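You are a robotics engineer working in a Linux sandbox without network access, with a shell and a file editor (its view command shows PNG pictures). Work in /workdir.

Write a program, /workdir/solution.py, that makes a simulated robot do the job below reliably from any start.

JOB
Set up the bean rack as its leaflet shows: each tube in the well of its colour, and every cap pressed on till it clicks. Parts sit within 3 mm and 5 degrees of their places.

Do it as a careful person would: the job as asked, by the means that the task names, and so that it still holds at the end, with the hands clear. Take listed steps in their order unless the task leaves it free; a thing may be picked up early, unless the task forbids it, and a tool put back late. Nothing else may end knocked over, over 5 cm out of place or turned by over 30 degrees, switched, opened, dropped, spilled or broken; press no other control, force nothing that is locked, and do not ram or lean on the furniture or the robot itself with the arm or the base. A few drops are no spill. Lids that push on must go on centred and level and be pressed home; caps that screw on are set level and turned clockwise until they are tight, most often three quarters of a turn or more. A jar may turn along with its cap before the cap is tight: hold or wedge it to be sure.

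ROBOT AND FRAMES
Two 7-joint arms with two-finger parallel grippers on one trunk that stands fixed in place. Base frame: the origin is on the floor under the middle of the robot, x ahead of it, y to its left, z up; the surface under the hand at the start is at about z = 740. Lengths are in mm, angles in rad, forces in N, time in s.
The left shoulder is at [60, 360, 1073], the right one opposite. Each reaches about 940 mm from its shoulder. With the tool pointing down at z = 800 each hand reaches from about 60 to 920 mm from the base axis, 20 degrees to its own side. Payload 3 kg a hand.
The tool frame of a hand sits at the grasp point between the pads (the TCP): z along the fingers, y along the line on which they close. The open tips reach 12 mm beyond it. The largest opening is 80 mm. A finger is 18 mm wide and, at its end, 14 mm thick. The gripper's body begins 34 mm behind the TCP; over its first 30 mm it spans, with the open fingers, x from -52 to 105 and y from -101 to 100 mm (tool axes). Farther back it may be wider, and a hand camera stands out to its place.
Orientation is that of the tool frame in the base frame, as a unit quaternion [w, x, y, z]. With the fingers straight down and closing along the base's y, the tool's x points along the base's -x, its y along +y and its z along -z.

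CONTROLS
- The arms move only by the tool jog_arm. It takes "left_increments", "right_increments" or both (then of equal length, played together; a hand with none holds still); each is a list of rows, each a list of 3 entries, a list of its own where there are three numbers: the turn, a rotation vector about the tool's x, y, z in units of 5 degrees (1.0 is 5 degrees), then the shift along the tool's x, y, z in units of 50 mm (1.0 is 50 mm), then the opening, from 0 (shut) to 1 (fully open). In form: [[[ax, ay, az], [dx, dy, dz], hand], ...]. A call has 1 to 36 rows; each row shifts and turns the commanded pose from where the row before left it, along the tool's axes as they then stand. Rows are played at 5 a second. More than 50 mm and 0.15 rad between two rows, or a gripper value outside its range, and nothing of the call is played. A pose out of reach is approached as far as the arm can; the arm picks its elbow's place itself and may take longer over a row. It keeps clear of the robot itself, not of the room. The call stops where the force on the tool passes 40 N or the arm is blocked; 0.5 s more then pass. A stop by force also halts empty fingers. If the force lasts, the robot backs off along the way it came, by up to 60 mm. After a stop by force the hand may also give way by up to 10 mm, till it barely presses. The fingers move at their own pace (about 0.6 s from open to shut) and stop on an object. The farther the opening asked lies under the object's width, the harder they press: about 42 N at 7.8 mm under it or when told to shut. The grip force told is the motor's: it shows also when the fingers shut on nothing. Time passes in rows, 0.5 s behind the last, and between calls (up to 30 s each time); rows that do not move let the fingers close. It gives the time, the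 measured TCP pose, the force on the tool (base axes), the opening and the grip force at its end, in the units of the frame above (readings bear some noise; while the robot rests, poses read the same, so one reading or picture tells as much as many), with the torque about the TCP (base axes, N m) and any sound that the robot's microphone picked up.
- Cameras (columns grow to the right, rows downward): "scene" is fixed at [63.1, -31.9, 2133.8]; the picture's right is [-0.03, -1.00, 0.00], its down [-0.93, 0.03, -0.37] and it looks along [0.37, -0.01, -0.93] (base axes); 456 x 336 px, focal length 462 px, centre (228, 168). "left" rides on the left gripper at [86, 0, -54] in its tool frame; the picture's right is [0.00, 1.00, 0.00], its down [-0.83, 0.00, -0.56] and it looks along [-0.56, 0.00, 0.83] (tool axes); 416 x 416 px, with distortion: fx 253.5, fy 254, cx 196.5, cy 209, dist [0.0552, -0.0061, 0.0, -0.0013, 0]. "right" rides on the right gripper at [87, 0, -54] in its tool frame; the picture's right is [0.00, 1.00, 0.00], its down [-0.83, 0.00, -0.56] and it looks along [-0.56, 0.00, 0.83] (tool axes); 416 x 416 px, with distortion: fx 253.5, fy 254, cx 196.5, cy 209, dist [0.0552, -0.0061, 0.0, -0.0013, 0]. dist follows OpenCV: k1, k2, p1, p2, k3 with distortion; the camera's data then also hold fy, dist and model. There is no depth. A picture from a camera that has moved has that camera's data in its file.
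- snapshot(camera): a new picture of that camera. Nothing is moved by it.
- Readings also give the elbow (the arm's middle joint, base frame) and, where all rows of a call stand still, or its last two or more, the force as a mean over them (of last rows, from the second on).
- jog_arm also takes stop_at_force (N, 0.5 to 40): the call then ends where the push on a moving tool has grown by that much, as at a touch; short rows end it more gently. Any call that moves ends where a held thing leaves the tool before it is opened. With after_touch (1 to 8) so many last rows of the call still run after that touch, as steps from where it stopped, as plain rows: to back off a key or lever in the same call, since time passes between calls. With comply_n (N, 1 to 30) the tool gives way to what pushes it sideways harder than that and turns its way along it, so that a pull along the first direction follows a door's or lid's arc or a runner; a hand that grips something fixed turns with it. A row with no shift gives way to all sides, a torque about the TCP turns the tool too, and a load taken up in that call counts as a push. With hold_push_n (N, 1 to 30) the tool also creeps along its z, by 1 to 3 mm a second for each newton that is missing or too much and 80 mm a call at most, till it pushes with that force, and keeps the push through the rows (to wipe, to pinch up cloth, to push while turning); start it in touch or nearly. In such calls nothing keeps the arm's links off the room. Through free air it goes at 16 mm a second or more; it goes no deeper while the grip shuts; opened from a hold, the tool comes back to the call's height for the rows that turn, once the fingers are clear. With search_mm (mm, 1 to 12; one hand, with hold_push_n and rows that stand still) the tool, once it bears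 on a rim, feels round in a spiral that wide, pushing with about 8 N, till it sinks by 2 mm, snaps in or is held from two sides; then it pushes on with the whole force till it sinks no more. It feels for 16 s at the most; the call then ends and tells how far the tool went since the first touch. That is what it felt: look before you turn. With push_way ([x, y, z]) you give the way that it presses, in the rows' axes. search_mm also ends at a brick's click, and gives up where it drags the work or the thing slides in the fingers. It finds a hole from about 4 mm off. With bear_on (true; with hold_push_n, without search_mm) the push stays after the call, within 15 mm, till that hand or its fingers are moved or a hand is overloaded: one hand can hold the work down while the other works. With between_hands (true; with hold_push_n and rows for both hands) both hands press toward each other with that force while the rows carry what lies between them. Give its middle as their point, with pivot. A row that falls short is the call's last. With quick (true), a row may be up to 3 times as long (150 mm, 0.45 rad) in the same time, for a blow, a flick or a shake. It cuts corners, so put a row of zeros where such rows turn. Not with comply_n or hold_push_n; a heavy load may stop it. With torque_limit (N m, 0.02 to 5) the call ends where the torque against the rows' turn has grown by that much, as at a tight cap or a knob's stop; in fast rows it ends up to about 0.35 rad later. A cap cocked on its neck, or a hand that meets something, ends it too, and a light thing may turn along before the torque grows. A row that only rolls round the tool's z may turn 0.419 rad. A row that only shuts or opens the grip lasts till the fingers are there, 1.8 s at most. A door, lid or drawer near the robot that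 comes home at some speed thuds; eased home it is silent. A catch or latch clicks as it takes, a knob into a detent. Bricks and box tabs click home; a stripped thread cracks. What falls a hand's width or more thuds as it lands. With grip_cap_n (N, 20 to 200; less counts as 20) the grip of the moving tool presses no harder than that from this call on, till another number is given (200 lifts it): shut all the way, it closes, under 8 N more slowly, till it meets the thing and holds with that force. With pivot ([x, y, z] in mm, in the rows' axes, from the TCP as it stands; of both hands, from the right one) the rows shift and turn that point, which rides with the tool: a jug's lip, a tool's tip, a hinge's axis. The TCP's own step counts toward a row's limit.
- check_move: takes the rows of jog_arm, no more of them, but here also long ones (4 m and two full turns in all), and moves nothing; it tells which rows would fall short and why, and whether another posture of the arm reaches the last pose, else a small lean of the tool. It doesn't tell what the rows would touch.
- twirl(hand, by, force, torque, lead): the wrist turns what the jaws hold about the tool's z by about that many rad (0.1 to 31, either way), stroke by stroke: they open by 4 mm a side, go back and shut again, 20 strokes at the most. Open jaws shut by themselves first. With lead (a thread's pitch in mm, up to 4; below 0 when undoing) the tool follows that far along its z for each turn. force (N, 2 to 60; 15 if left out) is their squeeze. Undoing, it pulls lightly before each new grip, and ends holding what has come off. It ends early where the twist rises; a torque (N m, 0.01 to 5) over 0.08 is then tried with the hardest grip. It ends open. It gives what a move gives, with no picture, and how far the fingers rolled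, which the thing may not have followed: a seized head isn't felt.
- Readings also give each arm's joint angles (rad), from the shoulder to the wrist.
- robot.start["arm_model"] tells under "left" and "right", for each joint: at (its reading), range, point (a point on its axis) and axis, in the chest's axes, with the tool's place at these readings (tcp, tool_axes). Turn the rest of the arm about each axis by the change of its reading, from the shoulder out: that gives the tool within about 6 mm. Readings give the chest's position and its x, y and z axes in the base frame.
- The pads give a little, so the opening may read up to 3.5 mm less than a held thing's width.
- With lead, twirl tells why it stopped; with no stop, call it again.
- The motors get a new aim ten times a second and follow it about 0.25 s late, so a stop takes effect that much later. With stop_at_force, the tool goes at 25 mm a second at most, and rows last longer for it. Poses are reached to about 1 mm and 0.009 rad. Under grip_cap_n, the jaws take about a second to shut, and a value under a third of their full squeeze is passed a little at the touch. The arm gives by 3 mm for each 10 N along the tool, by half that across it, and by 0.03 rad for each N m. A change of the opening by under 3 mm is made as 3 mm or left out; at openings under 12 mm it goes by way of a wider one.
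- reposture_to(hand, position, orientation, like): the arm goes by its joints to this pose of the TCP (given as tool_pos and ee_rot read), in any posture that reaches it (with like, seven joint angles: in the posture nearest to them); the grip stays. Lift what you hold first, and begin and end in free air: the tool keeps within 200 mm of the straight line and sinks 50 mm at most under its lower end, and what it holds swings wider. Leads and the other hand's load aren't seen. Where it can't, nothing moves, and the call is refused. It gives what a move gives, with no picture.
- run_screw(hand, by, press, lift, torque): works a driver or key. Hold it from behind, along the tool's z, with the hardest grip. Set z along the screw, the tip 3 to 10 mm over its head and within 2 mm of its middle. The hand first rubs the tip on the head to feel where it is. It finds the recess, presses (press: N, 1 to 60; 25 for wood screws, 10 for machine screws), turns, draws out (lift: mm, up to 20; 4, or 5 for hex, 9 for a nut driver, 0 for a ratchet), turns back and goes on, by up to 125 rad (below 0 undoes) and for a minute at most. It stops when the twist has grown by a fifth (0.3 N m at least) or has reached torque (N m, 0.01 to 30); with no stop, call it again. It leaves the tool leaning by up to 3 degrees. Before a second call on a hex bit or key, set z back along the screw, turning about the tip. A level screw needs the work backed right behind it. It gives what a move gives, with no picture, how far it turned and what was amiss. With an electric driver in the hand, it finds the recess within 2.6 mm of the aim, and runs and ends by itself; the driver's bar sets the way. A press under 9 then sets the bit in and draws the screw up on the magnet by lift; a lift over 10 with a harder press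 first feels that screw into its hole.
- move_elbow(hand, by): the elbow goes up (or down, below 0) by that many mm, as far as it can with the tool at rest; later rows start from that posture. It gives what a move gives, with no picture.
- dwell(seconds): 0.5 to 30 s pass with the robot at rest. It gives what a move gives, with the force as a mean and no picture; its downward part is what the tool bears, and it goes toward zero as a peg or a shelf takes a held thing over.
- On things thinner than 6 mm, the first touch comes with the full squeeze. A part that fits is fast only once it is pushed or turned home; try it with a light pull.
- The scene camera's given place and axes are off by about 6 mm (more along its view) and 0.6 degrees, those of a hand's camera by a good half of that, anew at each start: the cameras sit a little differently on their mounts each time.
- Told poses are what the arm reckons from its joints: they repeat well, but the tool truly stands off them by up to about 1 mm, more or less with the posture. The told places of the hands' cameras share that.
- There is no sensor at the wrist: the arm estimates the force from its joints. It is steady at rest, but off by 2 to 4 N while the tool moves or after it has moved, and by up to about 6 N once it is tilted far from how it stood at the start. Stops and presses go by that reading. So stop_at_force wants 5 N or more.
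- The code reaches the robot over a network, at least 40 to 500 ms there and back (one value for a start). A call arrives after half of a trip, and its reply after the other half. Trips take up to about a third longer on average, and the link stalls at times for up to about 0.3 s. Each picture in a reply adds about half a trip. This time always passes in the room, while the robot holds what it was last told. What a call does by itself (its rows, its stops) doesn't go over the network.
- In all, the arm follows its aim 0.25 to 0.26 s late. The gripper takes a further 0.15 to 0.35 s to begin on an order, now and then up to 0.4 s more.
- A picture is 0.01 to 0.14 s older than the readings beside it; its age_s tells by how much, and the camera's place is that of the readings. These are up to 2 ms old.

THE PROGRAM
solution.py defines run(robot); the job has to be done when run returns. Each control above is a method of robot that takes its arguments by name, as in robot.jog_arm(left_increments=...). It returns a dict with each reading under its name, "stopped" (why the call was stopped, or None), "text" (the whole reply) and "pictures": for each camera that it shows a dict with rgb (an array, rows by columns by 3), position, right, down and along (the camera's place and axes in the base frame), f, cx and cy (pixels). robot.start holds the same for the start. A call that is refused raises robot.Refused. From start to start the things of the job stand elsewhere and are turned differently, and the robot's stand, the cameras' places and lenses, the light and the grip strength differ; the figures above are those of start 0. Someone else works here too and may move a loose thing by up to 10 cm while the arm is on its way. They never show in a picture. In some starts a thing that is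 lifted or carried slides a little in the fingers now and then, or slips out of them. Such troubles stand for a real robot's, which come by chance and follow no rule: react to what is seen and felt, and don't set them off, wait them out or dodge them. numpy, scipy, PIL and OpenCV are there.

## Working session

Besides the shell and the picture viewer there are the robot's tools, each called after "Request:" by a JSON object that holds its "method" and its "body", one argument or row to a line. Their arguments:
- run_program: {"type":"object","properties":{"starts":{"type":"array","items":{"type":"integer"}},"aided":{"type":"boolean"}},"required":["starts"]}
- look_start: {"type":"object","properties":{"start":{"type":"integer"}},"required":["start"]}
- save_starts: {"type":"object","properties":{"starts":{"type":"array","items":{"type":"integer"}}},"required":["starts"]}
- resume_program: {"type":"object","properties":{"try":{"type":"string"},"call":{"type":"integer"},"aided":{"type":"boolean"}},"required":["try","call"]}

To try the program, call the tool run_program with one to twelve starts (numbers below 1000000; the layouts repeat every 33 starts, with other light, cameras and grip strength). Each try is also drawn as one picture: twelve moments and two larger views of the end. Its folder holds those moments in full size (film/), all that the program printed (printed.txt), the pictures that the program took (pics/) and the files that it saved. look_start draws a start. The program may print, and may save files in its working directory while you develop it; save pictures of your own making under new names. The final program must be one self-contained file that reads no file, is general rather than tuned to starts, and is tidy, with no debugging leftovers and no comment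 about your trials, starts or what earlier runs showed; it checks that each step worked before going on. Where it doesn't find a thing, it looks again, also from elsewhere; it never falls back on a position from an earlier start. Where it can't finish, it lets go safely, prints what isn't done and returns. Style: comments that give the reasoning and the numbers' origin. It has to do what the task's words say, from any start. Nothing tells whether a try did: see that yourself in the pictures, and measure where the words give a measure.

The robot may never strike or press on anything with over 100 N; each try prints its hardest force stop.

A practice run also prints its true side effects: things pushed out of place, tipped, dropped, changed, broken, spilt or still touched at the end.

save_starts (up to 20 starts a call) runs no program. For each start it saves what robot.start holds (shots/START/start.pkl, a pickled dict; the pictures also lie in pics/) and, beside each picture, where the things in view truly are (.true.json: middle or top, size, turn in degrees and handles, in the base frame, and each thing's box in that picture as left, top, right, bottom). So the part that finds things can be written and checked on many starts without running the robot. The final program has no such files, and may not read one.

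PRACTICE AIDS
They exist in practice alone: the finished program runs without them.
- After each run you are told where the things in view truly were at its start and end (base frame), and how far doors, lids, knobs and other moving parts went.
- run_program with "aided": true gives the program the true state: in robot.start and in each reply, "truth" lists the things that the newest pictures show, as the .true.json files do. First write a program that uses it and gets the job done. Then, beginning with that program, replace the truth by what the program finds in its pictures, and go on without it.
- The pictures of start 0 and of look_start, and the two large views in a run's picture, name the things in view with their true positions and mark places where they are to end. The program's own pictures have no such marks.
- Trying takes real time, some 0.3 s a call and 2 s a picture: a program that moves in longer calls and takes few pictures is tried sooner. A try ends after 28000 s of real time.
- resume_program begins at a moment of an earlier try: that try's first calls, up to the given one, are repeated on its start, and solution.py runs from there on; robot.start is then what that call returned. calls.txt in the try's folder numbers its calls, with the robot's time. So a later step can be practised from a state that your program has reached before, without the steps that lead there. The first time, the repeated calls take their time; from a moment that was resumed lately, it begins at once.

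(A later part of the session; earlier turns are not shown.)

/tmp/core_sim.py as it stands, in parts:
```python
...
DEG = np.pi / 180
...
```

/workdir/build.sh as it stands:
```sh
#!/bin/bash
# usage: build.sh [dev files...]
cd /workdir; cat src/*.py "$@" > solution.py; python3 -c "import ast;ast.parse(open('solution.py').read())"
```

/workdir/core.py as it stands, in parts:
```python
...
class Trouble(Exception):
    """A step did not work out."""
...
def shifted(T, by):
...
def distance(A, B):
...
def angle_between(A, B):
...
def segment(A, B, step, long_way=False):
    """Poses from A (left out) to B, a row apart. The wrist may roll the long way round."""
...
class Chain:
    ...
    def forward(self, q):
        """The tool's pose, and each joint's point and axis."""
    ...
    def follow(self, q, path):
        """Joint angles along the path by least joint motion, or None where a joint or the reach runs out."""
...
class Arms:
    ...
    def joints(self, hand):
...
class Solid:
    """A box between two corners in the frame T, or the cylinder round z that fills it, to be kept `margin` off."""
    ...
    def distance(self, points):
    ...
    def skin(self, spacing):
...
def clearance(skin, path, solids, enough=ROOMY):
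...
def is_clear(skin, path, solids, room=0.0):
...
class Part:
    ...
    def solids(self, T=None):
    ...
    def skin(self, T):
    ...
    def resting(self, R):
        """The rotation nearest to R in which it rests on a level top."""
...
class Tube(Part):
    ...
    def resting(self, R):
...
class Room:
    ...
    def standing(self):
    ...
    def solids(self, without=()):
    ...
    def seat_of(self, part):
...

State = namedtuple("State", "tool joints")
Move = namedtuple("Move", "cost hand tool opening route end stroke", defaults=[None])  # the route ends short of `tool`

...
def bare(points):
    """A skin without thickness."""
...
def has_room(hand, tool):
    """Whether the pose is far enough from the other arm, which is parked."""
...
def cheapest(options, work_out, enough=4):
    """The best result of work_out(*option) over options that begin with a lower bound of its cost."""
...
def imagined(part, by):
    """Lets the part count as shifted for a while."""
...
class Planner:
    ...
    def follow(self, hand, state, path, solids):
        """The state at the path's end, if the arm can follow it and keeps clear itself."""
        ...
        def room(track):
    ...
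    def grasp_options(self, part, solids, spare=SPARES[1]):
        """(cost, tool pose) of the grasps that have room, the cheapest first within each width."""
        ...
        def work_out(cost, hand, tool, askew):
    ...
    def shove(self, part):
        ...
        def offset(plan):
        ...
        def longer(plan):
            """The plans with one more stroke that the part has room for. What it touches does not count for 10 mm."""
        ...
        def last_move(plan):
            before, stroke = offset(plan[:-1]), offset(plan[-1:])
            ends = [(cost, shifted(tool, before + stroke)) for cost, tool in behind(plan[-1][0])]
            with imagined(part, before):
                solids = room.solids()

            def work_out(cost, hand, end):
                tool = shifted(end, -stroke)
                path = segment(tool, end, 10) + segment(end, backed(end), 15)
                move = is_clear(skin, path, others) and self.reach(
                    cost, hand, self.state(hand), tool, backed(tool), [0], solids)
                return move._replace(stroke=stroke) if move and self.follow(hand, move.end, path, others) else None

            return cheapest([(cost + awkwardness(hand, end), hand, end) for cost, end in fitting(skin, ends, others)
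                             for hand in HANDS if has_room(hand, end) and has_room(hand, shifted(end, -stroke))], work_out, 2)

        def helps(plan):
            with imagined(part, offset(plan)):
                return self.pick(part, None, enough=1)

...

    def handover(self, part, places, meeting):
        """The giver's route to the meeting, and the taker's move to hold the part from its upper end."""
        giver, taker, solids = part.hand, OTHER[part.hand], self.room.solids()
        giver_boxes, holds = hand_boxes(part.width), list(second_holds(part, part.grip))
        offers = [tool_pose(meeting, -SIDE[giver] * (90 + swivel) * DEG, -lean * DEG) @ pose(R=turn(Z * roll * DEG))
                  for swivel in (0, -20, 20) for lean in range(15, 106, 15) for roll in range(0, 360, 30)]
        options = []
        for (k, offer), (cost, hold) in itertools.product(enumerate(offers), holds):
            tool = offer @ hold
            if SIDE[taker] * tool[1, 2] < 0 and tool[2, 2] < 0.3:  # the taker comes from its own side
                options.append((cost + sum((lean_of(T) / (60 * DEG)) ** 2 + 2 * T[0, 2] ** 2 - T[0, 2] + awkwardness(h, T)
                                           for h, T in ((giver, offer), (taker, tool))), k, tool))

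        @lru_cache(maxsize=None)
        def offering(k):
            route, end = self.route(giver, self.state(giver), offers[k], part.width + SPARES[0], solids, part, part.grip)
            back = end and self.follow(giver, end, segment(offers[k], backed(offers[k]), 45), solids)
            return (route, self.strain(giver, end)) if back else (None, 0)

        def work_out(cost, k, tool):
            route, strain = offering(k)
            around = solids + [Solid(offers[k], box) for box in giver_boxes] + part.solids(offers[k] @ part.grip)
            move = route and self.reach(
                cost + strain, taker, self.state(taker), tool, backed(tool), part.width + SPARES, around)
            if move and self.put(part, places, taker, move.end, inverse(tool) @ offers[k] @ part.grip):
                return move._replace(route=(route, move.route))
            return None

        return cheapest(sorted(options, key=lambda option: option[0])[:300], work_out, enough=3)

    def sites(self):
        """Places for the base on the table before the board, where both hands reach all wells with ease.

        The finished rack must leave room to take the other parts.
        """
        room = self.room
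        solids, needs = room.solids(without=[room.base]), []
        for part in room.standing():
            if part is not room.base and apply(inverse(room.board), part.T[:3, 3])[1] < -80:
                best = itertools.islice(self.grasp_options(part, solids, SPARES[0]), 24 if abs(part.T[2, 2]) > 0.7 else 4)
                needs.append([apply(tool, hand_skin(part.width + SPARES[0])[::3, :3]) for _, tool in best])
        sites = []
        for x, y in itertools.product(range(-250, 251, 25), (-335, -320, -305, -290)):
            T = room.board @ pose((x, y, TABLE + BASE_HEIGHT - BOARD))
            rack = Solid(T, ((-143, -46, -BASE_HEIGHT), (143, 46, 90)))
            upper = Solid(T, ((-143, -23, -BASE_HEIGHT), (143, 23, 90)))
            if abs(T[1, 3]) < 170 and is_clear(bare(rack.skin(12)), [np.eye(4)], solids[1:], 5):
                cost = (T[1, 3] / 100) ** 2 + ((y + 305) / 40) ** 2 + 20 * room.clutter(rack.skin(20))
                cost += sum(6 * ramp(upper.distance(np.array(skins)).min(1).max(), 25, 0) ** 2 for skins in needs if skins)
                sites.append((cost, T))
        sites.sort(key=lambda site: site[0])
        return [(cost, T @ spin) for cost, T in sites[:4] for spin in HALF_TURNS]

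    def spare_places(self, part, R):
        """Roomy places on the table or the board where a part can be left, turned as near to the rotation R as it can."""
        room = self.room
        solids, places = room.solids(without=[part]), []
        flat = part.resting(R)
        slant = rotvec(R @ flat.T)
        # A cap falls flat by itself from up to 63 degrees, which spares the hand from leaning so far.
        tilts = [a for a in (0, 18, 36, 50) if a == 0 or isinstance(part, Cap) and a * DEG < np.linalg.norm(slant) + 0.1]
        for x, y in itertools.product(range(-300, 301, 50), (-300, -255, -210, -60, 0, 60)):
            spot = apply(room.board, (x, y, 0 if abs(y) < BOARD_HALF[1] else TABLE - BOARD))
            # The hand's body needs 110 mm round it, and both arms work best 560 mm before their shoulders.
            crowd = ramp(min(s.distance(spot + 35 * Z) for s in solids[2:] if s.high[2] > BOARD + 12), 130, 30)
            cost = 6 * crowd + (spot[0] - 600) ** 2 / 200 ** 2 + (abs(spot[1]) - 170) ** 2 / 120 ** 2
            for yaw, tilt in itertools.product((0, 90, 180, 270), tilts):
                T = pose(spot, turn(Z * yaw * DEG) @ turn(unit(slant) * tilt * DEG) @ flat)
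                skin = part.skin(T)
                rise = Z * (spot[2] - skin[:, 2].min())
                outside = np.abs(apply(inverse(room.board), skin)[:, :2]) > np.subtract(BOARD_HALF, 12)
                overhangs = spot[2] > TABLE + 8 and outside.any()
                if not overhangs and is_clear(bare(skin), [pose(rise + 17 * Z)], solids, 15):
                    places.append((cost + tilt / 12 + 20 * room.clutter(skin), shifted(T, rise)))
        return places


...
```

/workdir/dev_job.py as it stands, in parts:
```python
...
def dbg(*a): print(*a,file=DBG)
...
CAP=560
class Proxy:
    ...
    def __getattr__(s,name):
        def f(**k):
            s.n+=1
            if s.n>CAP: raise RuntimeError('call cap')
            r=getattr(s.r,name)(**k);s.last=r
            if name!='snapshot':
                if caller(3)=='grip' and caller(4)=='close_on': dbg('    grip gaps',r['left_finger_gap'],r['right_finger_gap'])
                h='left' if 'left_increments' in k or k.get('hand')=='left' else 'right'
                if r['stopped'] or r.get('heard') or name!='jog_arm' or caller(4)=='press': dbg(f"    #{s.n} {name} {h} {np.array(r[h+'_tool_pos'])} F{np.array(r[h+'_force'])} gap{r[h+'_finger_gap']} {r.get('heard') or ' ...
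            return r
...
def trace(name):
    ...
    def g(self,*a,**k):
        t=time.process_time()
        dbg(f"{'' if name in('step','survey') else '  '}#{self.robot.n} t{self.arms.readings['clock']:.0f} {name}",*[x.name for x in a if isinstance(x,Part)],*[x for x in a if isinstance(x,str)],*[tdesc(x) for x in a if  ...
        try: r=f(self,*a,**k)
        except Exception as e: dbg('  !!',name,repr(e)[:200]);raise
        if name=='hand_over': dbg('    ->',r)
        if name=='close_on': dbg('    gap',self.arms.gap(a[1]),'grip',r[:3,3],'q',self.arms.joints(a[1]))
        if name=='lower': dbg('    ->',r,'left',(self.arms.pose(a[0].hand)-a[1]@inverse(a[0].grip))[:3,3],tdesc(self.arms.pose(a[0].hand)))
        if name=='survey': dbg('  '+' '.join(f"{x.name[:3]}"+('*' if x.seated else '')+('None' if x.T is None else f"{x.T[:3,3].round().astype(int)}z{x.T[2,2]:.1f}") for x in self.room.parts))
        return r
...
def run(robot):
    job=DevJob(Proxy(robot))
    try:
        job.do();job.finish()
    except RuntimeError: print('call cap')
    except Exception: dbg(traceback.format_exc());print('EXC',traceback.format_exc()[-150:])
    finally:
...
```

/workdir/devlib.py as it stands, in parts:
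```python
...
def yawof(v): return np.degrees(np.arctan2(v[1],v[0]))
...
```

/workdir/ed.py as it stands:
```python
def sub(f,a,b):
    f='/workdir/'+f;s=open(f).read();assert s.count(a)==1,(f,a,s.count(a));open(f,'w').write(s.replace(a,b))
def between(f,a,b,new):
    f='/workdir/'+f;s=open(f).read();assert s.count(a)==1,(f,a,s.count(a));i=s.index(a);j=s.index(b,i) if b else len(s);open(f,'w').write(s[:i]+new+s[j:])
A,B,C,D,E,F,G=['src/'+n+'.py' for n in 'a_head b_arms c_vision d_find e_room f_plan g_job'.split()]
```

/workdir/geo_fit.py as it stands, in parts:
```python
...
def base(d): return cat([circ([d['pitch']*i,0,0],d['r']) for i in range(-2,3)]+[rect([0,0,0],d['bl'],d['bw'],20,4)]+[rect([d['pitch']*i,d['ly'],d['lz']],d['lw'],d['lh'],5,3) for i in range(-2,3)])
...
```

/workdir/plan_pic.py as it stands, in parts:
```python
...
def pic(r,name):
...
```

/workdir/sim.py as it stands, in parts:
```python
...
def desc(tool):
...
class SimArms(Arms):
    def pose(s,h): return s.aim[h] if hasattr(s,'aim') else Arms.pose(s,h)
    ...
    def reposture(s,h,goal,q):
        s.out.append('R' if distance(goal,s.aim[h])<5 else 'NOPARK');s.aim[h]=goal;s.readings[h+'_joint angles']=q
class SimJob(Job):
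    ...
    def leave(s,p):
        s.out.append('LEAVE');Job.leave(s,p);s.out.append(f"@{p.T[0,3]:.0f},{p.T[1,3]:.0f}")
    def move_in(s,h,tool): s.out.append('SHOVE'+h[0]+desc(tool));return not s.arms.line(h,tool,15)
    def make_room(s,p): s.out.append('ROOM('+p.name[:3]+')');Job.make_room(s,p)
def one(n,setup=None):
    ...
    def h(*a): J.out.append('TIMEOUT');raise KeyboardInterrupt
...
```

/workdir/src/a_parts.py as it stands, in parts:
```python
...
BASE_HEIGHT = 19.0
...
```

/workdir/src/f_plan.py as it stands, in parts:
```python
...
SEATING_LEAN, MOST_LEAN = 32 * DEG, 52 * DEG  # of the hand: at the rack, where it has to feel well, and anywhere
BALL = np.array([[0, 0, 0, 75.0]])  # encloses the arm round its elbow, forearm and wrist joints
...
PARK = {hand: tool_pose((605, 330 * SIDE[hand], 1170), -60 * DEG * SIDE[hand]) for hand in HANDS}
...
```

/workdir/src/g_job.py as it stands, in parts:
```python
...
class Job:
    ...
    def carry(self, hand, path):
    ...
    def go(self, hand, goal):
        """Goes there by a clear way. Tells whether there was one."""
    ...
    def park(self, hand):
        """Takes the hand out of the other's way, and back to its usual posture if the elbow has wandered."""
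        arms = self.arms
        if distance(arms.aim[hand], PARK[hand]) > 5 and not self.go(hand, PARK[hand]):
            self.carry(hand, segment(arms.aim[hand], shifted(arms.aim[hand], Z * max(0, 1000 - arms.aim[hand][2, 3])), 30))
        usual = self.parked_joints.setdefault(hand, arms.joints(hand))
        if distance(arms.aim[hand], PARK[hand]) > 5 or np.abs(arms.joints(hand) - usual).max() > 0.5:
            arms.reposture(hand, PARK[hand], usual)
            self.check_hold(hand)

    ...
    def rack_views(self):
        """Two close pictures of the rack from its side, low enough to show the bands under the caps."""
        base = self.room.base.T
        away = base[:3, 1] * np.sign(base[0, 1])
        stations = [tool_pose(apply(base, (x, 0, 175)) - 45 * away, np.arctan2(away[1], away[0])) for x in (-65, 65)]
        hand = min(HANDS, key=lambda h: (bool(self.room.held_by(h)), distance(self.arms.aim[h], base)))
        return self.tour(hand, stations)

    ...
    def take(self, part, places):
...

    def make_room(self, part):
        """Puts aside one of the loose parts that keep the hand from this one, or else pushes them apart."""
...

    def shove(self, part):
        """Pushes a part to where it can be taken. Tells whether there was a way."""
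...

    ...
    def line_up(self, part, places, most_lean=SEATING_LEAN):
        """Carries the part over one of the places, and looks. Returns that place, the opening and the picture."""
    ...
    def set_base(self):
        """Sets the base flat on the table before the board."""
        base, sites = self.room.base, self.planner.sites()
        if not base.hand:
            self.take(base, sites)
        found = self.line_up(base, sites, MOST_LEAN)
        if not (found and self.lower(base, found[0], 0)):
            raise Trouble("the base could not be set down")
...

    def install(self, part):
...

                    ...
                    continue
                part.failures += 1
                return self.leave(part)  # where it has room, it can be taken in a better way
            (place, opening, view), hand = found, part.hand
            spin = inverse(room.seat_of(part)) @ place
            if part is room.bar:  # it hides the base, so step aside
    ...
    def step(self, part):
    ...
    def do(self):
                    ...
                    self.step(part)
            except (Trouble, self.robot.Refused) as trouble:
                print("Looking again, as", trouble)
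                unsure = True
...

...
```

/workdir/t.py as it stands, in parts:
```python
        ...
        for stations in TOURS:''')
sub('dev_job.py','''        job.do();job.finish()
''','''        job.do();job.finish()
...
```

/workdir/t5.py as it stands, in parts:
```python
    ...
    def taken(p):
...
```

```bash
cd /workdir && time OMP_NUM_THREADS=1 python3 sim.py all | cut -c1-420
```

```text
3! 12s e280 ROOM(bas) yel:Ly-75l0 LEAVE >y-75l0 @435,100 bas:Ly-81l0 >y-90l0 gui:Ly-90l0 >y-90l0 red:Ly-45l0 >y-45l0 yel:Ly0l0 >y-75l0 gre:Ly-60l0 >y-90l0 blu:Ly-45l0 >y-90l0 pur:Ly90l0 [y-90l45]Ry90l45 R >y90l0 cap:Ry60l0 >y105l0 cap:Ry60l0 >y90l0 cap:Ly-150l0 [y0l90]Ry76l84 >y90l6 cap:Ry60l0 >y90l0 cap:Ry75l0 >y75l0 R 
5! 13s e419 bas:Ly-0l1 >y-88l6 gui:Ry92l0 >y92l0 red:Ly4l0 [y-100l15]Ry87l77 NOPARK >y92l0 R yel:Ly-60l0 >y-103l0 gre:Ly-60l0 >y-103l0 blu:Ly-60l0 >y-103l0 pur:Ry60l0 >y92l0 cap:Ry45l0 [y30l90]Ly-104l84 R >y-88l6 cap:Ry45l0 >y107l0 cap:Ry75l0 >y107l0 cap:Ry45l0 >y92l0 cap:Ry60l0 [y30l90]Ly-104l84 R >y-103l6 
8! 12s e420 ROOM(bas) blu:Ly-75l0 LEAVE >y-75l0 @426,183 bas:Ry9l1 >y91l6 gui:Ry91l0 >y91l0 red:Ly-60l0 >y-104l0 yel:Ly-60l0 >y-104l0 gre:Ly-60l0 >y-104l0 blu:Ly-75l0 >y-89l0 pur:Ly-60l0 >y-89l0 cap:Ry45l0 >y91l0 cap:Ry45l0 >y91l0 cap:Ry45l0 >y91l0 cap:Ry45l0 >y106l0 cap:Ry60l0 >y106l0 
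10! 11s e257 ROOM(bas) pur:Ly-75l0 LEAVE >y-75l0 @485,150 bas:Ly-80l6 >y-90l6 gui:Ly-90l0 >y-90l0 red:Ly-45l0 >y-90l0 yel:Ly-45l0 >y-90l0 gre:Ly-45l0 >y-90l0 blu:Ly87l0 [y-100l45]Ry97l52 R >y90l0 R pur:Ly-75l0 >y-75l0 cap:Ry60l0 >y75l0 cap:Ry75l0 >y90l0 cap:Ry60l0 >y90l0 cap:Ry90l23 >y90l12 cap:Ry75l0 >y90l0 
12! 17s e428 bas:Ly-90l6 >y-90l6 gui:Ly-90l0 >y-90l0 red:Ly-60l0 >y-75l0 ROOM(yel) gre:Ly-45l0 LEAVE >y-45l0 @680,200 yel:Ly87l0 [y-100l45]Ry97l52 >y90l0 R gre:Ly-60l0 >y-90l0 blu:Ly-45l0 >y-90l0 pur:Ly-95l12 LEAVE >y-95l12 @680,200 pur:Ly-95l0 [y-100l45]Ry97l52 R >y90l0 cap:Ry60l0 >y90l0 cap:Ry166l26 >y105l12 cap:Ry60l0 >y90l0 cap:Ry45l0 [y30l90]Ly-104l84 >y-105l6 R cap:Ry75l24 >y75l6 
14! 16s e448 bas:Ly-89l0 >y-89l0 gui:Ly-89l0 >y-89l0 red:Ly-60l0 >y-89l0 ROOM(yel) pur:Ly-60l0 LEAVE >y-60l0 @687,151 yel:Ly178l24 LEAVE >y-92l24 @690,1 yel:Ly-92l0 [y-90l45]Ry90l45 R >y91l0 gre:Ly178l0 [y-100l45]Ry97l52 >y91l0 R blu:Ly179l12 [y-90l45]Ry90l45 R >y91l12 pur:Ly-60l0 >y-104l0 cap:Ry60l0 >y106l0 cap:Ry166l30 >y106l6 cap:Ry45l0 >y91l0 cap:Ry60l0 >y91l0 cap:Ry60l0 >y91l0 R 
16! 13s e406 bas:Ly-87l0 >y-90l0 gui:Ry90l0 >y90l0 red:Ly-60l0 >y-105l0 yel:Ry178l24 LEAVE >y88l24 @640,-100 yel:Ry88l0 [y90l45]Ly-90l45 R >y-90l0 gre:Ly-75l0 >y-105l0 blu:Ly-75l0 >y-90l0 pur:Ly-174l12 [y-90l45]Ry90l45 R >y120l12 cap:Ry180l24 >y135l12 cap:Ry104l20 >y90l18 cap:Ry60l0 >y105l0 cap:Ry45l0 >y105l0 cap:Ry60l0 >y105l0 
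25! 18s e375 ROOM(bas) blu:Ly-30l24 LEAVE >y-120l24 @430,129 R bas:Ry91l0 >y91l0 gui:Ry91l0 >y91l0 red:Ly-60l0 >y-104l0 yel:Ly-180l24 LEAVE >y-90l24 @473,279 yel:Ly-90l0 [y-100l45]Ry97l52 >y91l0 R gre:Ly-75l0 >y-89l0 blu:Ly15l0 >y-89l0 pur:Ly-60l0 >y-104l0 cap:Ry30l0 >y106l0 cap:Ry30l0 >y91l0 cap:Ry60l0 >y91l0 cap:Ry166l28 >y91l6 cap:Ry75l0 >y91l0 
27! 20s e373 ROOM(bas) SHOVEry92l20 bas:Ly92l12 >y-88l12 gui:Ly-88l0 >y-88l0 red:Ly1l0 [y-90l45]Ry90l45 R >y92l0 yel:Ly-30l0 >y-88l0 gre:Ly-60l0 >y-88l0 blu:Ly92l0 [y-90l45]Ry90l45 R >y92l0 R pur:Ly-60l0 >y-88l0 cap:Ry75l0 [y30l90]Ly-104l84 R >y-103l6 R cap:Ry30l6 >y92l6 cap:Ry45l0 >y92l0 cap:Ry45l0 [y30l90]Ly-104l84 >y-103l6 cap:Ry16l25 >y92l12 
30! 11s e447 ROOM(bas) blu:Ly-60l0 LEAVE >y-60l0 @448,226 bas:Ly2l5 >y-90l6 gui:Ly-90l0 >y-90l0 red:Ly-180l0 [y-100l30]Ry92l64 R >y90l0 R yel:Ly-60l0 >y-90l0 gre:Ly-60l0 >y-90l0 blu:Ly-60l0 >y-90l0 pur:Ry75l0 >y90l0 cap:Ry30l0 >y105l0 cap:Ry45l0 >y90l0 cap:Ry60l0 >y90l0 cap:Ry166l26 >y90l12 cap:Ry30l0 >y90l0 
31! 15s e457 bas:Ry91l0 >y91l0 gui:Ry91l0 >y91l0 red:Ly-178l0 [y-90l45]Ry90l45 R >y91l0 R yel:Ly-60l0 >y-89l0 gre:Ly3l0 [y-100l45]Ry97l52 R >y91l0 blu:Ly4l12 [y-90l30]Ry60l72 R >y76l0 pur:Ly179l24 LEAVE >y-91l24 @586,134 pur:Ly-91l0 [y-90l45]Ry90l45 R >y91l0 cap:Ry45l0 >y106l0 cap:Ry60l0 >y106l0 cap:Ry-179l26 >y106l6 cap:Ry1l16 >y76l18 cap:Ry45l0 >y91l0 
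29!! 130s e311 ROOM(bas) blu:Ly-75l0 LEAVE >y-75l0 @340,-100 bas:Ly-90l0 >y-90l0 gui:Ly-90l0 >y-90l0 red:Ly-75l0 LEAVE >y-75l0 @640,100 red:Ly-75l0 LEAVE >y-75l0 @640,100 red:Ly-75l0 LEAVE >y-75l0 @640,100 red:Ly-75l0 LEAVE >y-75l0 @640,100 red:Ly-75l0 LEAVE >y-75l0 @640,100 red:Ly-75l0 LEAVE >y-75l0 @640,100 red:Ly-75l0 LEAVE >y-75l1 @640,100 red:Ly-75l0 LEAVE >y-75l6 @640,100 ROOM(red) TIMEOUT  the base could not b
real	5m17.864s
user	8m43.323s
sys	0m15.988s
```

```bash
cd /workdir && cat > t25.py <<'E'
from plan_pic import *
ims=[]
for n in map(int,sys.argv[1].split(',')):
    J=SimJob(n);r=J.room;ims.append(pic(r,'base'));print(n,r.board[:3,3],r.base.T[:3,3],yawof(r.base.T[:3,0]),[(round(c,1),T[:2,3]) for c,T in J.planner.sites()[::2]],len(list(J.planner.grasp_options(r.base,r.solids()))))
cv2.imwrite('tmp_plan.png',np.vstack([np.hstack(ims[:2]),np.hstack(ims[2:4])]))
E
OMP_NUM_THREADS=1 python3 t25.py 29,27,25,8
```

```text
29 [640.  50. 756.] [705.   50.  774.5] -90.0 [(np.float64(0.0), array([335.,  -0.])), (np.float64(0.1), array([335.,  25.])), (np.float64(0.1), array([335., -25.])), (np.float64(0.1), array([320.,  -0.]))] 0
27 [742.   1. 756.] [807.    2.2 774.5] -88.0 [(np.float64(0.6), array([407.2, -10.7])), (np.float64(0.6), array([406.3,  14.3])), (np.float64(0.7), array([408.1, -35.7])), (np.float64(0.7), array([405.5,  39.3]))] 8
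25 [688. -17. 756.] [753.  -15.9 774.5] -89.0 [(np.float64(0.0), array([382.6,   2.7])), (np.float64(0.0), array([383. , -22.3])), (np.float64(0.1), array([382.2,  27.7])), (np.float64(0.1), array([367.6,   2.4]))] 0
8 [640. -63. 756.] [772.7  -6.1 772.7] 9.048756478691688 [(np.float64(0.0), array([333.7,   6.7])), (np.float64(0.0), array([334.2, -18.3])), (np.float64(0.1), array([333.3,  31.7])), (np.float64(0.1), array([318.7,   6.4]))] 1
```

View /workdir/tmp_plan.png

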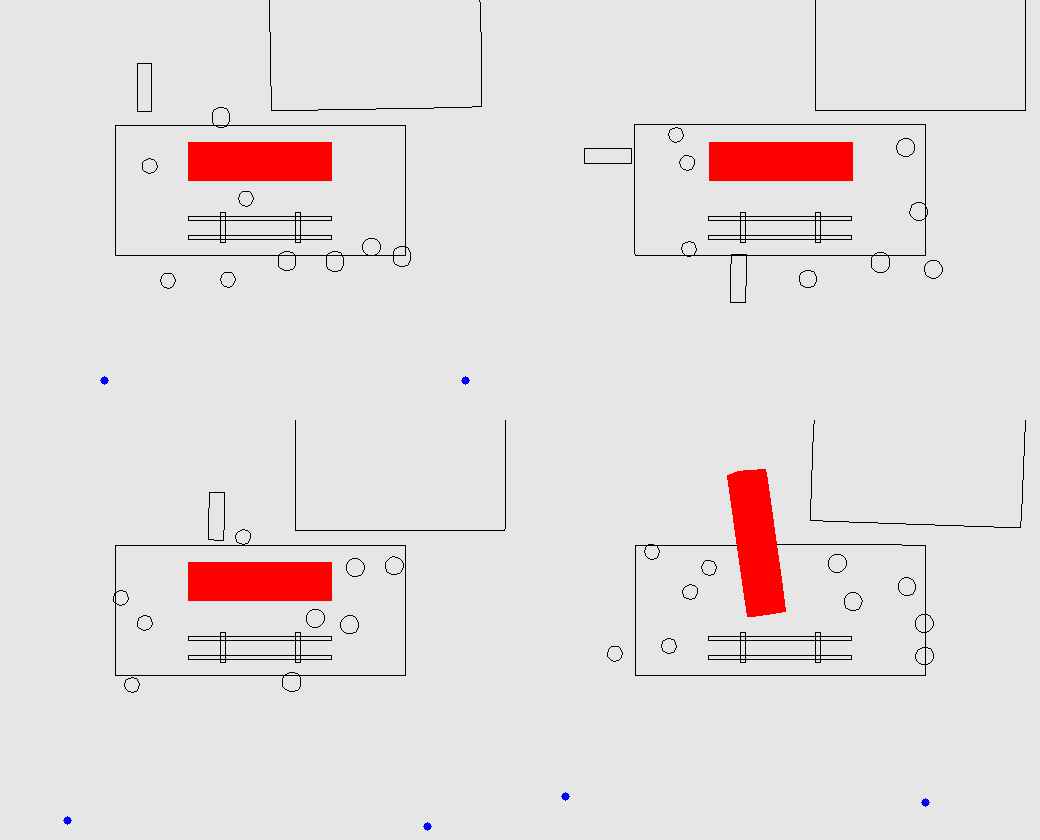

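```bash
cd /workdir && cat > e5.py <<'E'
from ed import *
between(F,"        def helps(plan):","    def handover(self",'''        def work_out(cost, plan):
            with imagined(part, offset(plan)):
                pick = self.pick(part, None, enough=1)
            return last_move(plan[:1])._replace(cost=cost + pick.cost) if pick and last_move(plan) else None

        def best_of(plans):
            return cheapest([(np.linalg.norm(offset(plan)) / 60, plan) for plan in plans], work_out)

        singles = list(longer(()))
        return best_of(singles) or best_of(double for single in singles if last_move(single) for double in longer(single))

''')
sub(F,'''            def work_out(cost, hand, end):
                tool = shifted(end, -stroke)''','''            def move_to(cost, hand, end):
                tool = shifted(end, -stroke)''')
sub(F,"has_room(hand, shifted(end, -stroke))], work_out, 2)","has_room(hand, shifted(end, -stroke))], move_to, 2)")
sub(F,'''        flat = part.resting(R)
''','''        if part is not room.base and not room.base.seated:  # keep the rack's site free
            solids += [Solid(T, RACK) for _, T in self.sites()[:1]]
        flat = part.resting(R)
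''')
sub(F,'''            rack = Solid(T, ((-143, -46, -BASE_HEIGHT), (143, 46, 90)))
            upper = Solid(T, ((-143, -23, -BASE_HEIGHT), (143, 23, 90)))
''','''            rack, upper = Solid(T, RACK), Solid(T, RACK * (1, 0.5, 1))
''')
sub(F,'''
State = namedtuple''','''RACK = np.array([(-143, -46, -BASE_HEIGHT), (143, 46, 90)])  # the room that it takes up, whichever way it faces

State = namedtuple''')
sub(G,'''        base, sites = self.room.base, self.planner.sites()
        if not base.hand:
            self.take(base, sites)
        found = self.line_up(base, sites, MOST_LEAN)
''','''        base = self.room.base
        if not base.hand:
            self.take(base, self.planner.sites())
        found = self.line_up(base, self.planner.sites(), MOST_LEAN)
''')
sub(G,'''                part.failures += 1
                return self.leave(part)  # where it has room, it can be taken in a better way
''','''                part.failures += 1
                self.leave(part)  # where it has room, it can be taken in a better way
                return self.put_aside(self.neighbours(room.seat_of(part), 200, part)) if part.failures > 2 else None
''')
between(G,"    def make_room(self, part):","    def shove(self, part):",'''    def neighbours(self, T, within, but):
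        """The loose parts round a pose, the nearest first."""
        near = [p for p in self.room.standing() if not p.seated and p is not but and distance(p.T, T) < within]
        return sorted(near, key=lambda p: distance(p.T, T))

    def put_aside(self, parts):
        """Moves the first of the parts that can be taken. Tells whether there was one."""
        part = next((p for p in parts if self.planner.pick(p, None, enough=1)), None)
        if part:
            self.take(part, None)
            self.leave(part)
        return part is not None

    def make_room(self, part):
        """Puts aside one of the loose parts that keep the hand from this one, or else pushes them apart."""
        near = self.neighbours(part.T, 260, part)
        if self.planner.pick(part, None, near, enough=1):
            blocking = list(near)
            for other in sorted(near[::-1], key=lambda p: p.is_round):  # spare the long ones first, then the far ones
                if self.planner.pick(part, None, [p for p in blocking if p is not other], enough=1):
                    blocking.remove(other)
            if self.put_aside(blocking):
                return
        if self.shove(part):
            return
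        for other in near:  # these may be in the way of a push
            close = other.is_round and not is_clear(bare(other.skin(other.T)), [np.eye(4)], part.solids(), 60)
            if close and (self.put_aside([other]) or self.shove(other)):
                return
        part.failures += 2
        raise Trouble(f"the {part.name} is out of reach")

''')
sub(G,'''            except (Trouble, self.robot.Refused) as trouble:
                print("Looking again, as", trouble)''','''            except Exception as trouble:  # whatever it was, the way on begins with a new look at everything
                print("Looking again, as", trouble)''')
sub('dev_job.py',"if s.n>CAP: raise RuntimeError('call cap')","if s.n>CAP: raise KeyboardInterrupt")
sub('dev_job.py',"except RuntimeError: print('call cap')","except KeyboardInterrupt: print('call cap')")
sub('dev_job.py',"except Exception as e: dbg('  !!',name,repr(e)[:200]);raise","except Exception as e: dbg('  !!',name,repr(e)[:200] if isinstance(e,(Trouble,self.robot.Refused)) else 'EXC'+traceback.format_exc());raise")
sub('sim.py',"    def make_room(s,p)","    def step(s,p):\n        try: Job.step(s,p)\n        except Trouble: raise\n        except Exception: s.out.append('EXC '+traceback.format_exc()[-500:]);raise KeyboardInterrupt\n    def make_room(s,p)")
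sub('sim.py',"s.out.append('SHOVE'+h[0]+desc(tool))","s.out.append('SHOVE'+h[0]+desc(tool)+str(tool[:3,3]))")
E
python3 e5.py;OMP_NUM_THREADS=1 python3 sim.py 29,27,25,8,3,10,30,5 v| cut -c1-330; OMP_NUM_THREADS=1 python3 simcase.py 90,92,94,97
```

```text
29! 16s e387 ROOM(bas) blu:Ly-75l0 LEAVE >y-75l0 @580,300 bas:Ly-90l0 >y-90l0 gui:Ly-90l0 >y-90l0 red:Ly-75l0 >y-90l0 yel:Ly-60l0 >y-90l0 gre:Ly-60l0 >y-105l0 blu:Ly-45l0 >y-105l0 pur:Ly-180l12 [y-90l45]Ry90l45 R >y105l12 cap:Ly-13l11 >y-75l24 cap:Ry60l0 >y120l0 cap:Ry166l26 >y120l12 cap:Ry166l27 >y105l12 cap:Ry165l29 >y105l6 
27! 30s e453 ROOM(bas) SHOVEly-178l35[841.5   3.4 781.5] bas:Ly-88l6 >y-88l6 gui:Ly-88l0 >y-88l0 red:Ly1l0 [y-90l45]Ry90l45 >y92l0 R yel:Ly-30l0 >y-88l0 gre:Ly-60l0 >y-88l0 blu:Ly92l0 [y-100l30]Ry92l64 NOPARK >y92l0 pur:Ly-60l0 >y-88l0 cap:Ry75l0 [y30l90]Ly-104l84 >y-103l6 cap:Ry30l6 >y92l6 cap:Ry45l0 >y92l0 cap:Ry45l0 [y30l75]L
25! 20s e452 ROOM(bas) blu:Ly-30l24 LEAVE >y-120l24 @383,278 R bas:Ry91l0 >y91l0 gui:Ry91l0 >y91l0 red:Ly-60l0 >y-89l0 yel:Ly-180l24 LEAVE >y-90l24 @687,33 yel:Ly-90l0 [y-90l45]Ry90l45 R >y91l0 R gre:Ly-75l0 >y-89l0 blu:Ly-60l0 >y-104l0 pur:Ly-60l0 >y-104l0 cap:Ry30l0 >y106l0 cap:Ry30l0 >y91l0 cap:Ry60l0 >y91l0 cap:Ry166l28 >y91
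8! 14s e420 ROOM(bas) blu:Ly-75l0 LEAVE >y-75l0 @425,233 bas:Ry9l1 >y91l6 gui:Ry91l0 >y91l0 red:Ly-60l0 >y-104l0 yel:Ly-60l0 >y-104l0 gre:Ly-60l0 >y-104l0 blu:Ly-60l0 >y-89l0 pur:Ly-60l0 >y-89l0 cap:Ry45l0 >y91l0 cap:Ry45l0 >y91l0 cap:Ry45l0 >y91l0 cap:Ry45l0 >y106l0 cap:Ry60l0 >y106l0 
3! 16s e280 ROOM(bas) yel:Ly-75l0 LEAVE >y-75l0 @390,300 bas:Ly-81l0 >y-90l0 gui:Ly-90l0 >y-90l0 red:Ly-45l0 >y-90l0 yel:Ly-60l0 >y-90l0 gre:Ly-60l0 >y-90l0 blu:Ly-45l0 >y-90l0 pur:Ly90l0 [y-90l45]Ry90l45 R >y90l0 cap:Ry60l0 >y105l0 cap:Ry60l0 >y90l0 cap:Ly-150l0 [y0l90]Ry76l84 >y90l6 cap:Ry60l0 >y90l0 cap:Ry75l0 >y75l0 R 
10! 13s e258 ROOM(bas) pur:Ly-75l0 LEAVE >y-75l0 @485,300 bas:Ly-80l6 >y-90l6 gui:Ly-90l0 >y-90l0 red:Ly-45l0 >y-90l0 yel:Ly-45l0 >y-90l0 gre:Ly-45l0 >y-90l0 blu:Ly87l0 [y-100l45]Ry97l52 R >y90l0 R pur:Ly-60l0 >y-75l0 cap:Ry60l0 >y75l0 cap:Ry75l0 >y90l0 cap:Ry60l0 >y90l0 cap:Ry90l23 >y90l12 cap:Ry75l0 >y90l0 
30! 13s e444 ROOM(bas) blu:Ly-60l0 LEAVE >y-60l0 @493,276 bas:Ly2l5 >y-90l6 gui:Ly-90l0 >y-90l0 red:Ly-180l0 [y-100l30]Ry92l64 R >y90l0 R yel:Ly-60l0 >y-90l0 gre:Ly-60l0 >y-90l0 blu:Ly-60l0 >y-90l0 pur:Ry75l0 >y90l0 cap:Ry30l0 >y105l0 cap:Ry45l0 >y90l0 cap:Ry60l0 >y90l0 cap:Ry166l26 >y90l12 cap:Ry30l0 >y90l0 
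5! 15s e419 bas:Ly-0l1 >y-88l6 gui:Ry92l0 >y92l0 red:Ly4l0 [y-100l15]Ry87l77 NOPARK >y92l0 R yel:Ly-60l0 >y-103l0 gre:Ly-60l0 >y-103l0 blu:Ly-60l0 >y-103l0 pur:Ry60l0 >y92l0 cap:Ry45l0 [y30l90]Ly-104l84 R >y-88l6 cap:Ry45l0 >y107l0 cap:Ry75l0 >y107l0 cap:Ry45l0 >y92l0 cap:Ry60l0 [y30l90]Ly-104l84 R >y-103l6 
24! 21s e308 ROOM(pur) SHOVEry-0l0[491.3 -12.2 755. ] pur:Ry90l0 LEAVE >y90l0 @641,100 pur:Ly-90l0 [y-90l15]Ry105l75 <short> >y-105l0 
26! 5s e320 ROOM(pur) SHOVEry-179l25[390.3  52.1 757.7] pur:Ry-89l12 [y100l45]Ly-97l52 >y-120l13 
28! 5s e323 ROOM(yel) SHOVEry-174l0[434.2  68.5 755. ] yel:Ry96l12 [y-60l60]Ly-88l61 >y-105l12 
31! 1s e448 ROOM(gui) red:Ly178l12 LEAVE >y-92l12 @587,84 gui:Ly-179l30 >y-179l20 R 
```

```bash
cd /workdir && cat > e6.py <<'E'
from ed import *
sub(G,'''        if distance(arms.aim[hand], PARK[hand]) > 5 and not self.go(hand, PARK[hand]):
            self.carry(hand, segment(arms.aim[hand], shifted(arms.aim[hand], Z * max(0, 1000 - arms.aim[hand][2, 3])), 30))
''','''        here, way = arms.aim[hand], PARK[hand][:3, 3] - arms.aim[hand][:3, 3]
        # If the wrist is wound up, the joints have to take their own way, so get well clear of everything first.
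        goals = [PARK[hand]] + [shifted(here, share * way) for share in (1, 0.8, 0.6)]
        if np.linalg.norm(way) > 5 and not any(self.go(hand, goal) for goal in goals):
            self.carry(hand, segment(here, shifted(here, Z * max(0, 1000 - here[2, 3])), 30))
''')
sub(G,"        if distance(arms.aim[hand], PARK[hand]) > 5 or np.abs(arms.joints(hand) - usual).max() > 0.5:","""        if (distance(arms.aim[hand], PARK[hand]) > 5 or angle_between(arms.aim[hand], PARK[hand]) > 5 * DEG
                or np.abs(arms.joints(hand) - usual).max() > 0.5):""")
sub('sim.py',"else 'NOPARK')","else 'NOPARK'+str(s.aim[h][:3,3]))")
E
python3 e6.py;OMP_NUM_THREADS=1 python3 sim.py 27,5 v| cut -c1-330; ./build.sh dev_job.py; cat tr.py
```

```text
5! 15s e419 bas:Ly-0l1 >y-88l6 gui:Ry92l0 >y92l0 red:Ly4l0 [y-100l15]Ry87l77 NOPARK[ 482.    21.9 1000. ] >y92l0 R yel:Ly-60l0 >y-103l0 gre:Ly-60l0 >y-103l0 blu:Ly-60l0 >y-103l0 pur:Ry60l0 >y92l0 cap:Ry45l0 [y30l90]Ly-104l84 R >y-88l6 cap:Ry45l0 >y107l0 cap:Ry75l0 >y107l0 cap:Ry45l0 >y92l0 cap:Ry60l0 [y30l90]Ly-104l84 R >y-103l6
27! 28s e453 ROOM(bas) SHOVEly-178l35[841.5   3.4 781.5] bas:Ly-88l6 >y-88l6 gui:Ly-88l0 >y-88l0 red:Ly1l0 [y-90l45]Ry90l45 >y92l0 R yel:Ly-30l0 >y-88l0 gre:Ly-60l0 >y-88l0 blu:Ly92l0 [y-100l30]Ry92l64 NOPARK[ 474.6   42.3 1000. ] >y92l0 pur:Ly-60l0 >y-88l0 cap:Ry75l0 [y30l90]Ly-104l84 >y-103l6 cap:Ry30l6 >y92l6 cap:Ry45l0 >y92l
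import sys,re
# tr.py dir [n_before] [max troubles] : context of each trouble
d=sys.argv[1];nb=int(sys.argv[2]) if len(sys.argv)>2 else 7;mx=int(sys.argv[3]) if len(sys.argv)>3 else 3;sk=int(sys.argv[4]) if len(sys.argv)>4 else 0
L=open(d+'/dbg.txt').read().split('\n');last=-1;n=0
L=[re.sub(r'stopped in row (\d+).*',r'stop\1',re.sub(r' +',' ',l)).replace('jog_arm ','').replace('cap for the ','cap:') for l in L]
for k,l in enumerate(L):
    if '!! step' in l or '!! survey' in l:
        n+=1
        if n<=sk: continue
        if n>mx+sk: break
        for x in L[max(last+1,k-nb):k+1]: print(x[:150])
        print();last=k
```

```bash
cd /workdir && cat > t26.py <<'E'
from sim import *
np.set_printoptions(precision=2)
def setup(J):
    g=J.go
    def go(h,goal):
        r=g(h,goal)
        if not r: print(h,desc(J.arms.aim[h]),J.arms.aim[h][:3,3],'->',desc(goal),goal[:3,3],J.arms.joints(h),file=sys.stderr)
        return r
    J.go=go;print(J.arms.chain['left'].range.T,file=sys.stderr)
one(5,setup)
E
OMP_NUM_THREADS=1 python3 t26.py
```

```text
[[-2.86 -1.73 -2.86  0.1  -2.86 -0.58 -3.65]
 [ 2.86  1.73  2.86  3.04  2.86  3.12  2.08]]
left y-100l15 [482.03  21.89 966.93] -> y-60l0 [ 605.  330. 1170.] [-0.71  0.21  1.36  2.38 -0.12  0.5  -1.03]
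left y-100l15 [482.03  21.89 966.93] -> y-100l15 [ 605.  330. 1170.] [-0.71  0.21  1.36  2.38 -0.12  0.5  -1.03]
left y-100l15 [482.03  21.89 966.93] -> y-100l15 [ 580.41  268.38 1129.39] [-0.71  0.21  1.36  2.38 -0.12  0.5  -1.03]
left y-100l15 [482.03  21.89 966.93] -> y-100l15 [ 555.81  206.76 1088.77] [-0.71  0.21  1.36  2.38 -0.12  0.5  -1.03]
```

```bash
cd /workdir && cat > t26.py <<'E'
from sim import *
np.set_printoptions(precision=2)
def setup(J):
    g=J.go
    def go(h,goal):
        r=g(h,goal)
        if not r:
            C=J.arms.chain[h];p=segment(J.arms.aim[h],goal,40);q=J.arms.joints(h)
            for T in p:
                t=C.follow(q,[T])
                if t is None: print('ik fail',file=sys.stderr);break
                q=t[0];j=C.forward(q)[1];print(T[:3,3],q,j[3].round(),round(clearance(BALL,[pose(j[3])],J.room.solids(),100)),file=sys.stderr)
            raise KeyboardInterrupt
        return r
    J.go=go
one(5,setup)
E
OMP_NUM_THREADS=1 python3 t26.py
```

```text
[494.33  52.7  987.24] [-1.04  0.14  1.63  2.38  0.01  0.58 -1.1 ] [ 150.  351. 1387.] 57
[ 506.63   83.51 1007.55] [-1.37  0.17  1.9   2.36 -0.05  0.68 -1.04] [ 142.  372. 1389.] 36
[ 518.92  114.32 1027.85] [-1.47  0.24  1.96  2.33 -0.14  0.77 -0.96] [ 140.  398. 1387.] 10
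[ 531.22  145.13 1048.16] [-1.55  0.29  1.99  2.29 -0.2   0.87 -0.91] [ 136.  415. 1386.] -8
[ 543.52  175.94 1068.47] [-1.62  0.31  2.01  2.24 -0.23  0.96 -0.87] [ 132.  427. 1385.] -19
[ 555.81  206.76 1088.77] [-1.66  0.32  2.02  2.18 -0.25  1.04 -0.84] [ 128.  433. 1384.] -26
[ 568.11  237.57 1109.08] [-1.7   0.32  2.01  2.12 -0.25  1.12 -0.83] [ 126.  435. 1384.] -28
[ 580.41  268.38 1129.39] [-1.72  0.3   1.99  2.05 -0.25  1.2  -0.82] [ 125.  433. 1385.] -25
[ 592.7   299.19 1149.69] [-1.73  0.27  1.95  1.96 -0.24  1.27 -0.82] [ 127.  426. 1386.] -18
[ 605.  330. 1170.] [-1.72  0.21  1.88  1.87 -0.2   1.34 -0.84] [ 132.  412. 1387.] -5
```

```bash
cd /workdir && cat > e7.py <<'E'
from ed import *
between(G,"        here, way = arms.aim[hand], PARK","            arms.reposture(hand, PARK",'''        here = arms.aim[hand]
        if distance(here, PARK[hand]) > 5 and not self.go(hand, PARK[hand]):  # then the joints must find their own way
            self.carry(hand, segment(here, shifted(here, Z * max(0, 1000 - here[2, 3])), 30))
        usual = self.parked_joints.setdefault(hand, arms.joints(hand))
        if distance(arms.aim[hand], PARK[hand]) > 5 or np.abs(arms.joints(hand) - usual).max() > 0.5:
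''')
E
python3 e7.py; ./build.sh dev_job.py; OMP_NUM_THREADS=1 python3 sim.py 0 v| cut -c1-200
```

```text
0 14s e415 bas:Ly-91l0 >y-91l0 gui:Ly-91l0 >y-91l0 red:Ly-60l0 >y-91l0 yel:Ly-45l0 >y-91l0 gre:Ly-167l0 [y-90l45]Ry90l45 R >y89l0 blu:Ly-45l0 >y-106l0 pur:Ly-180l12 [y-90l45]Ry90l45 R >y104l12 cap:Ly-
```

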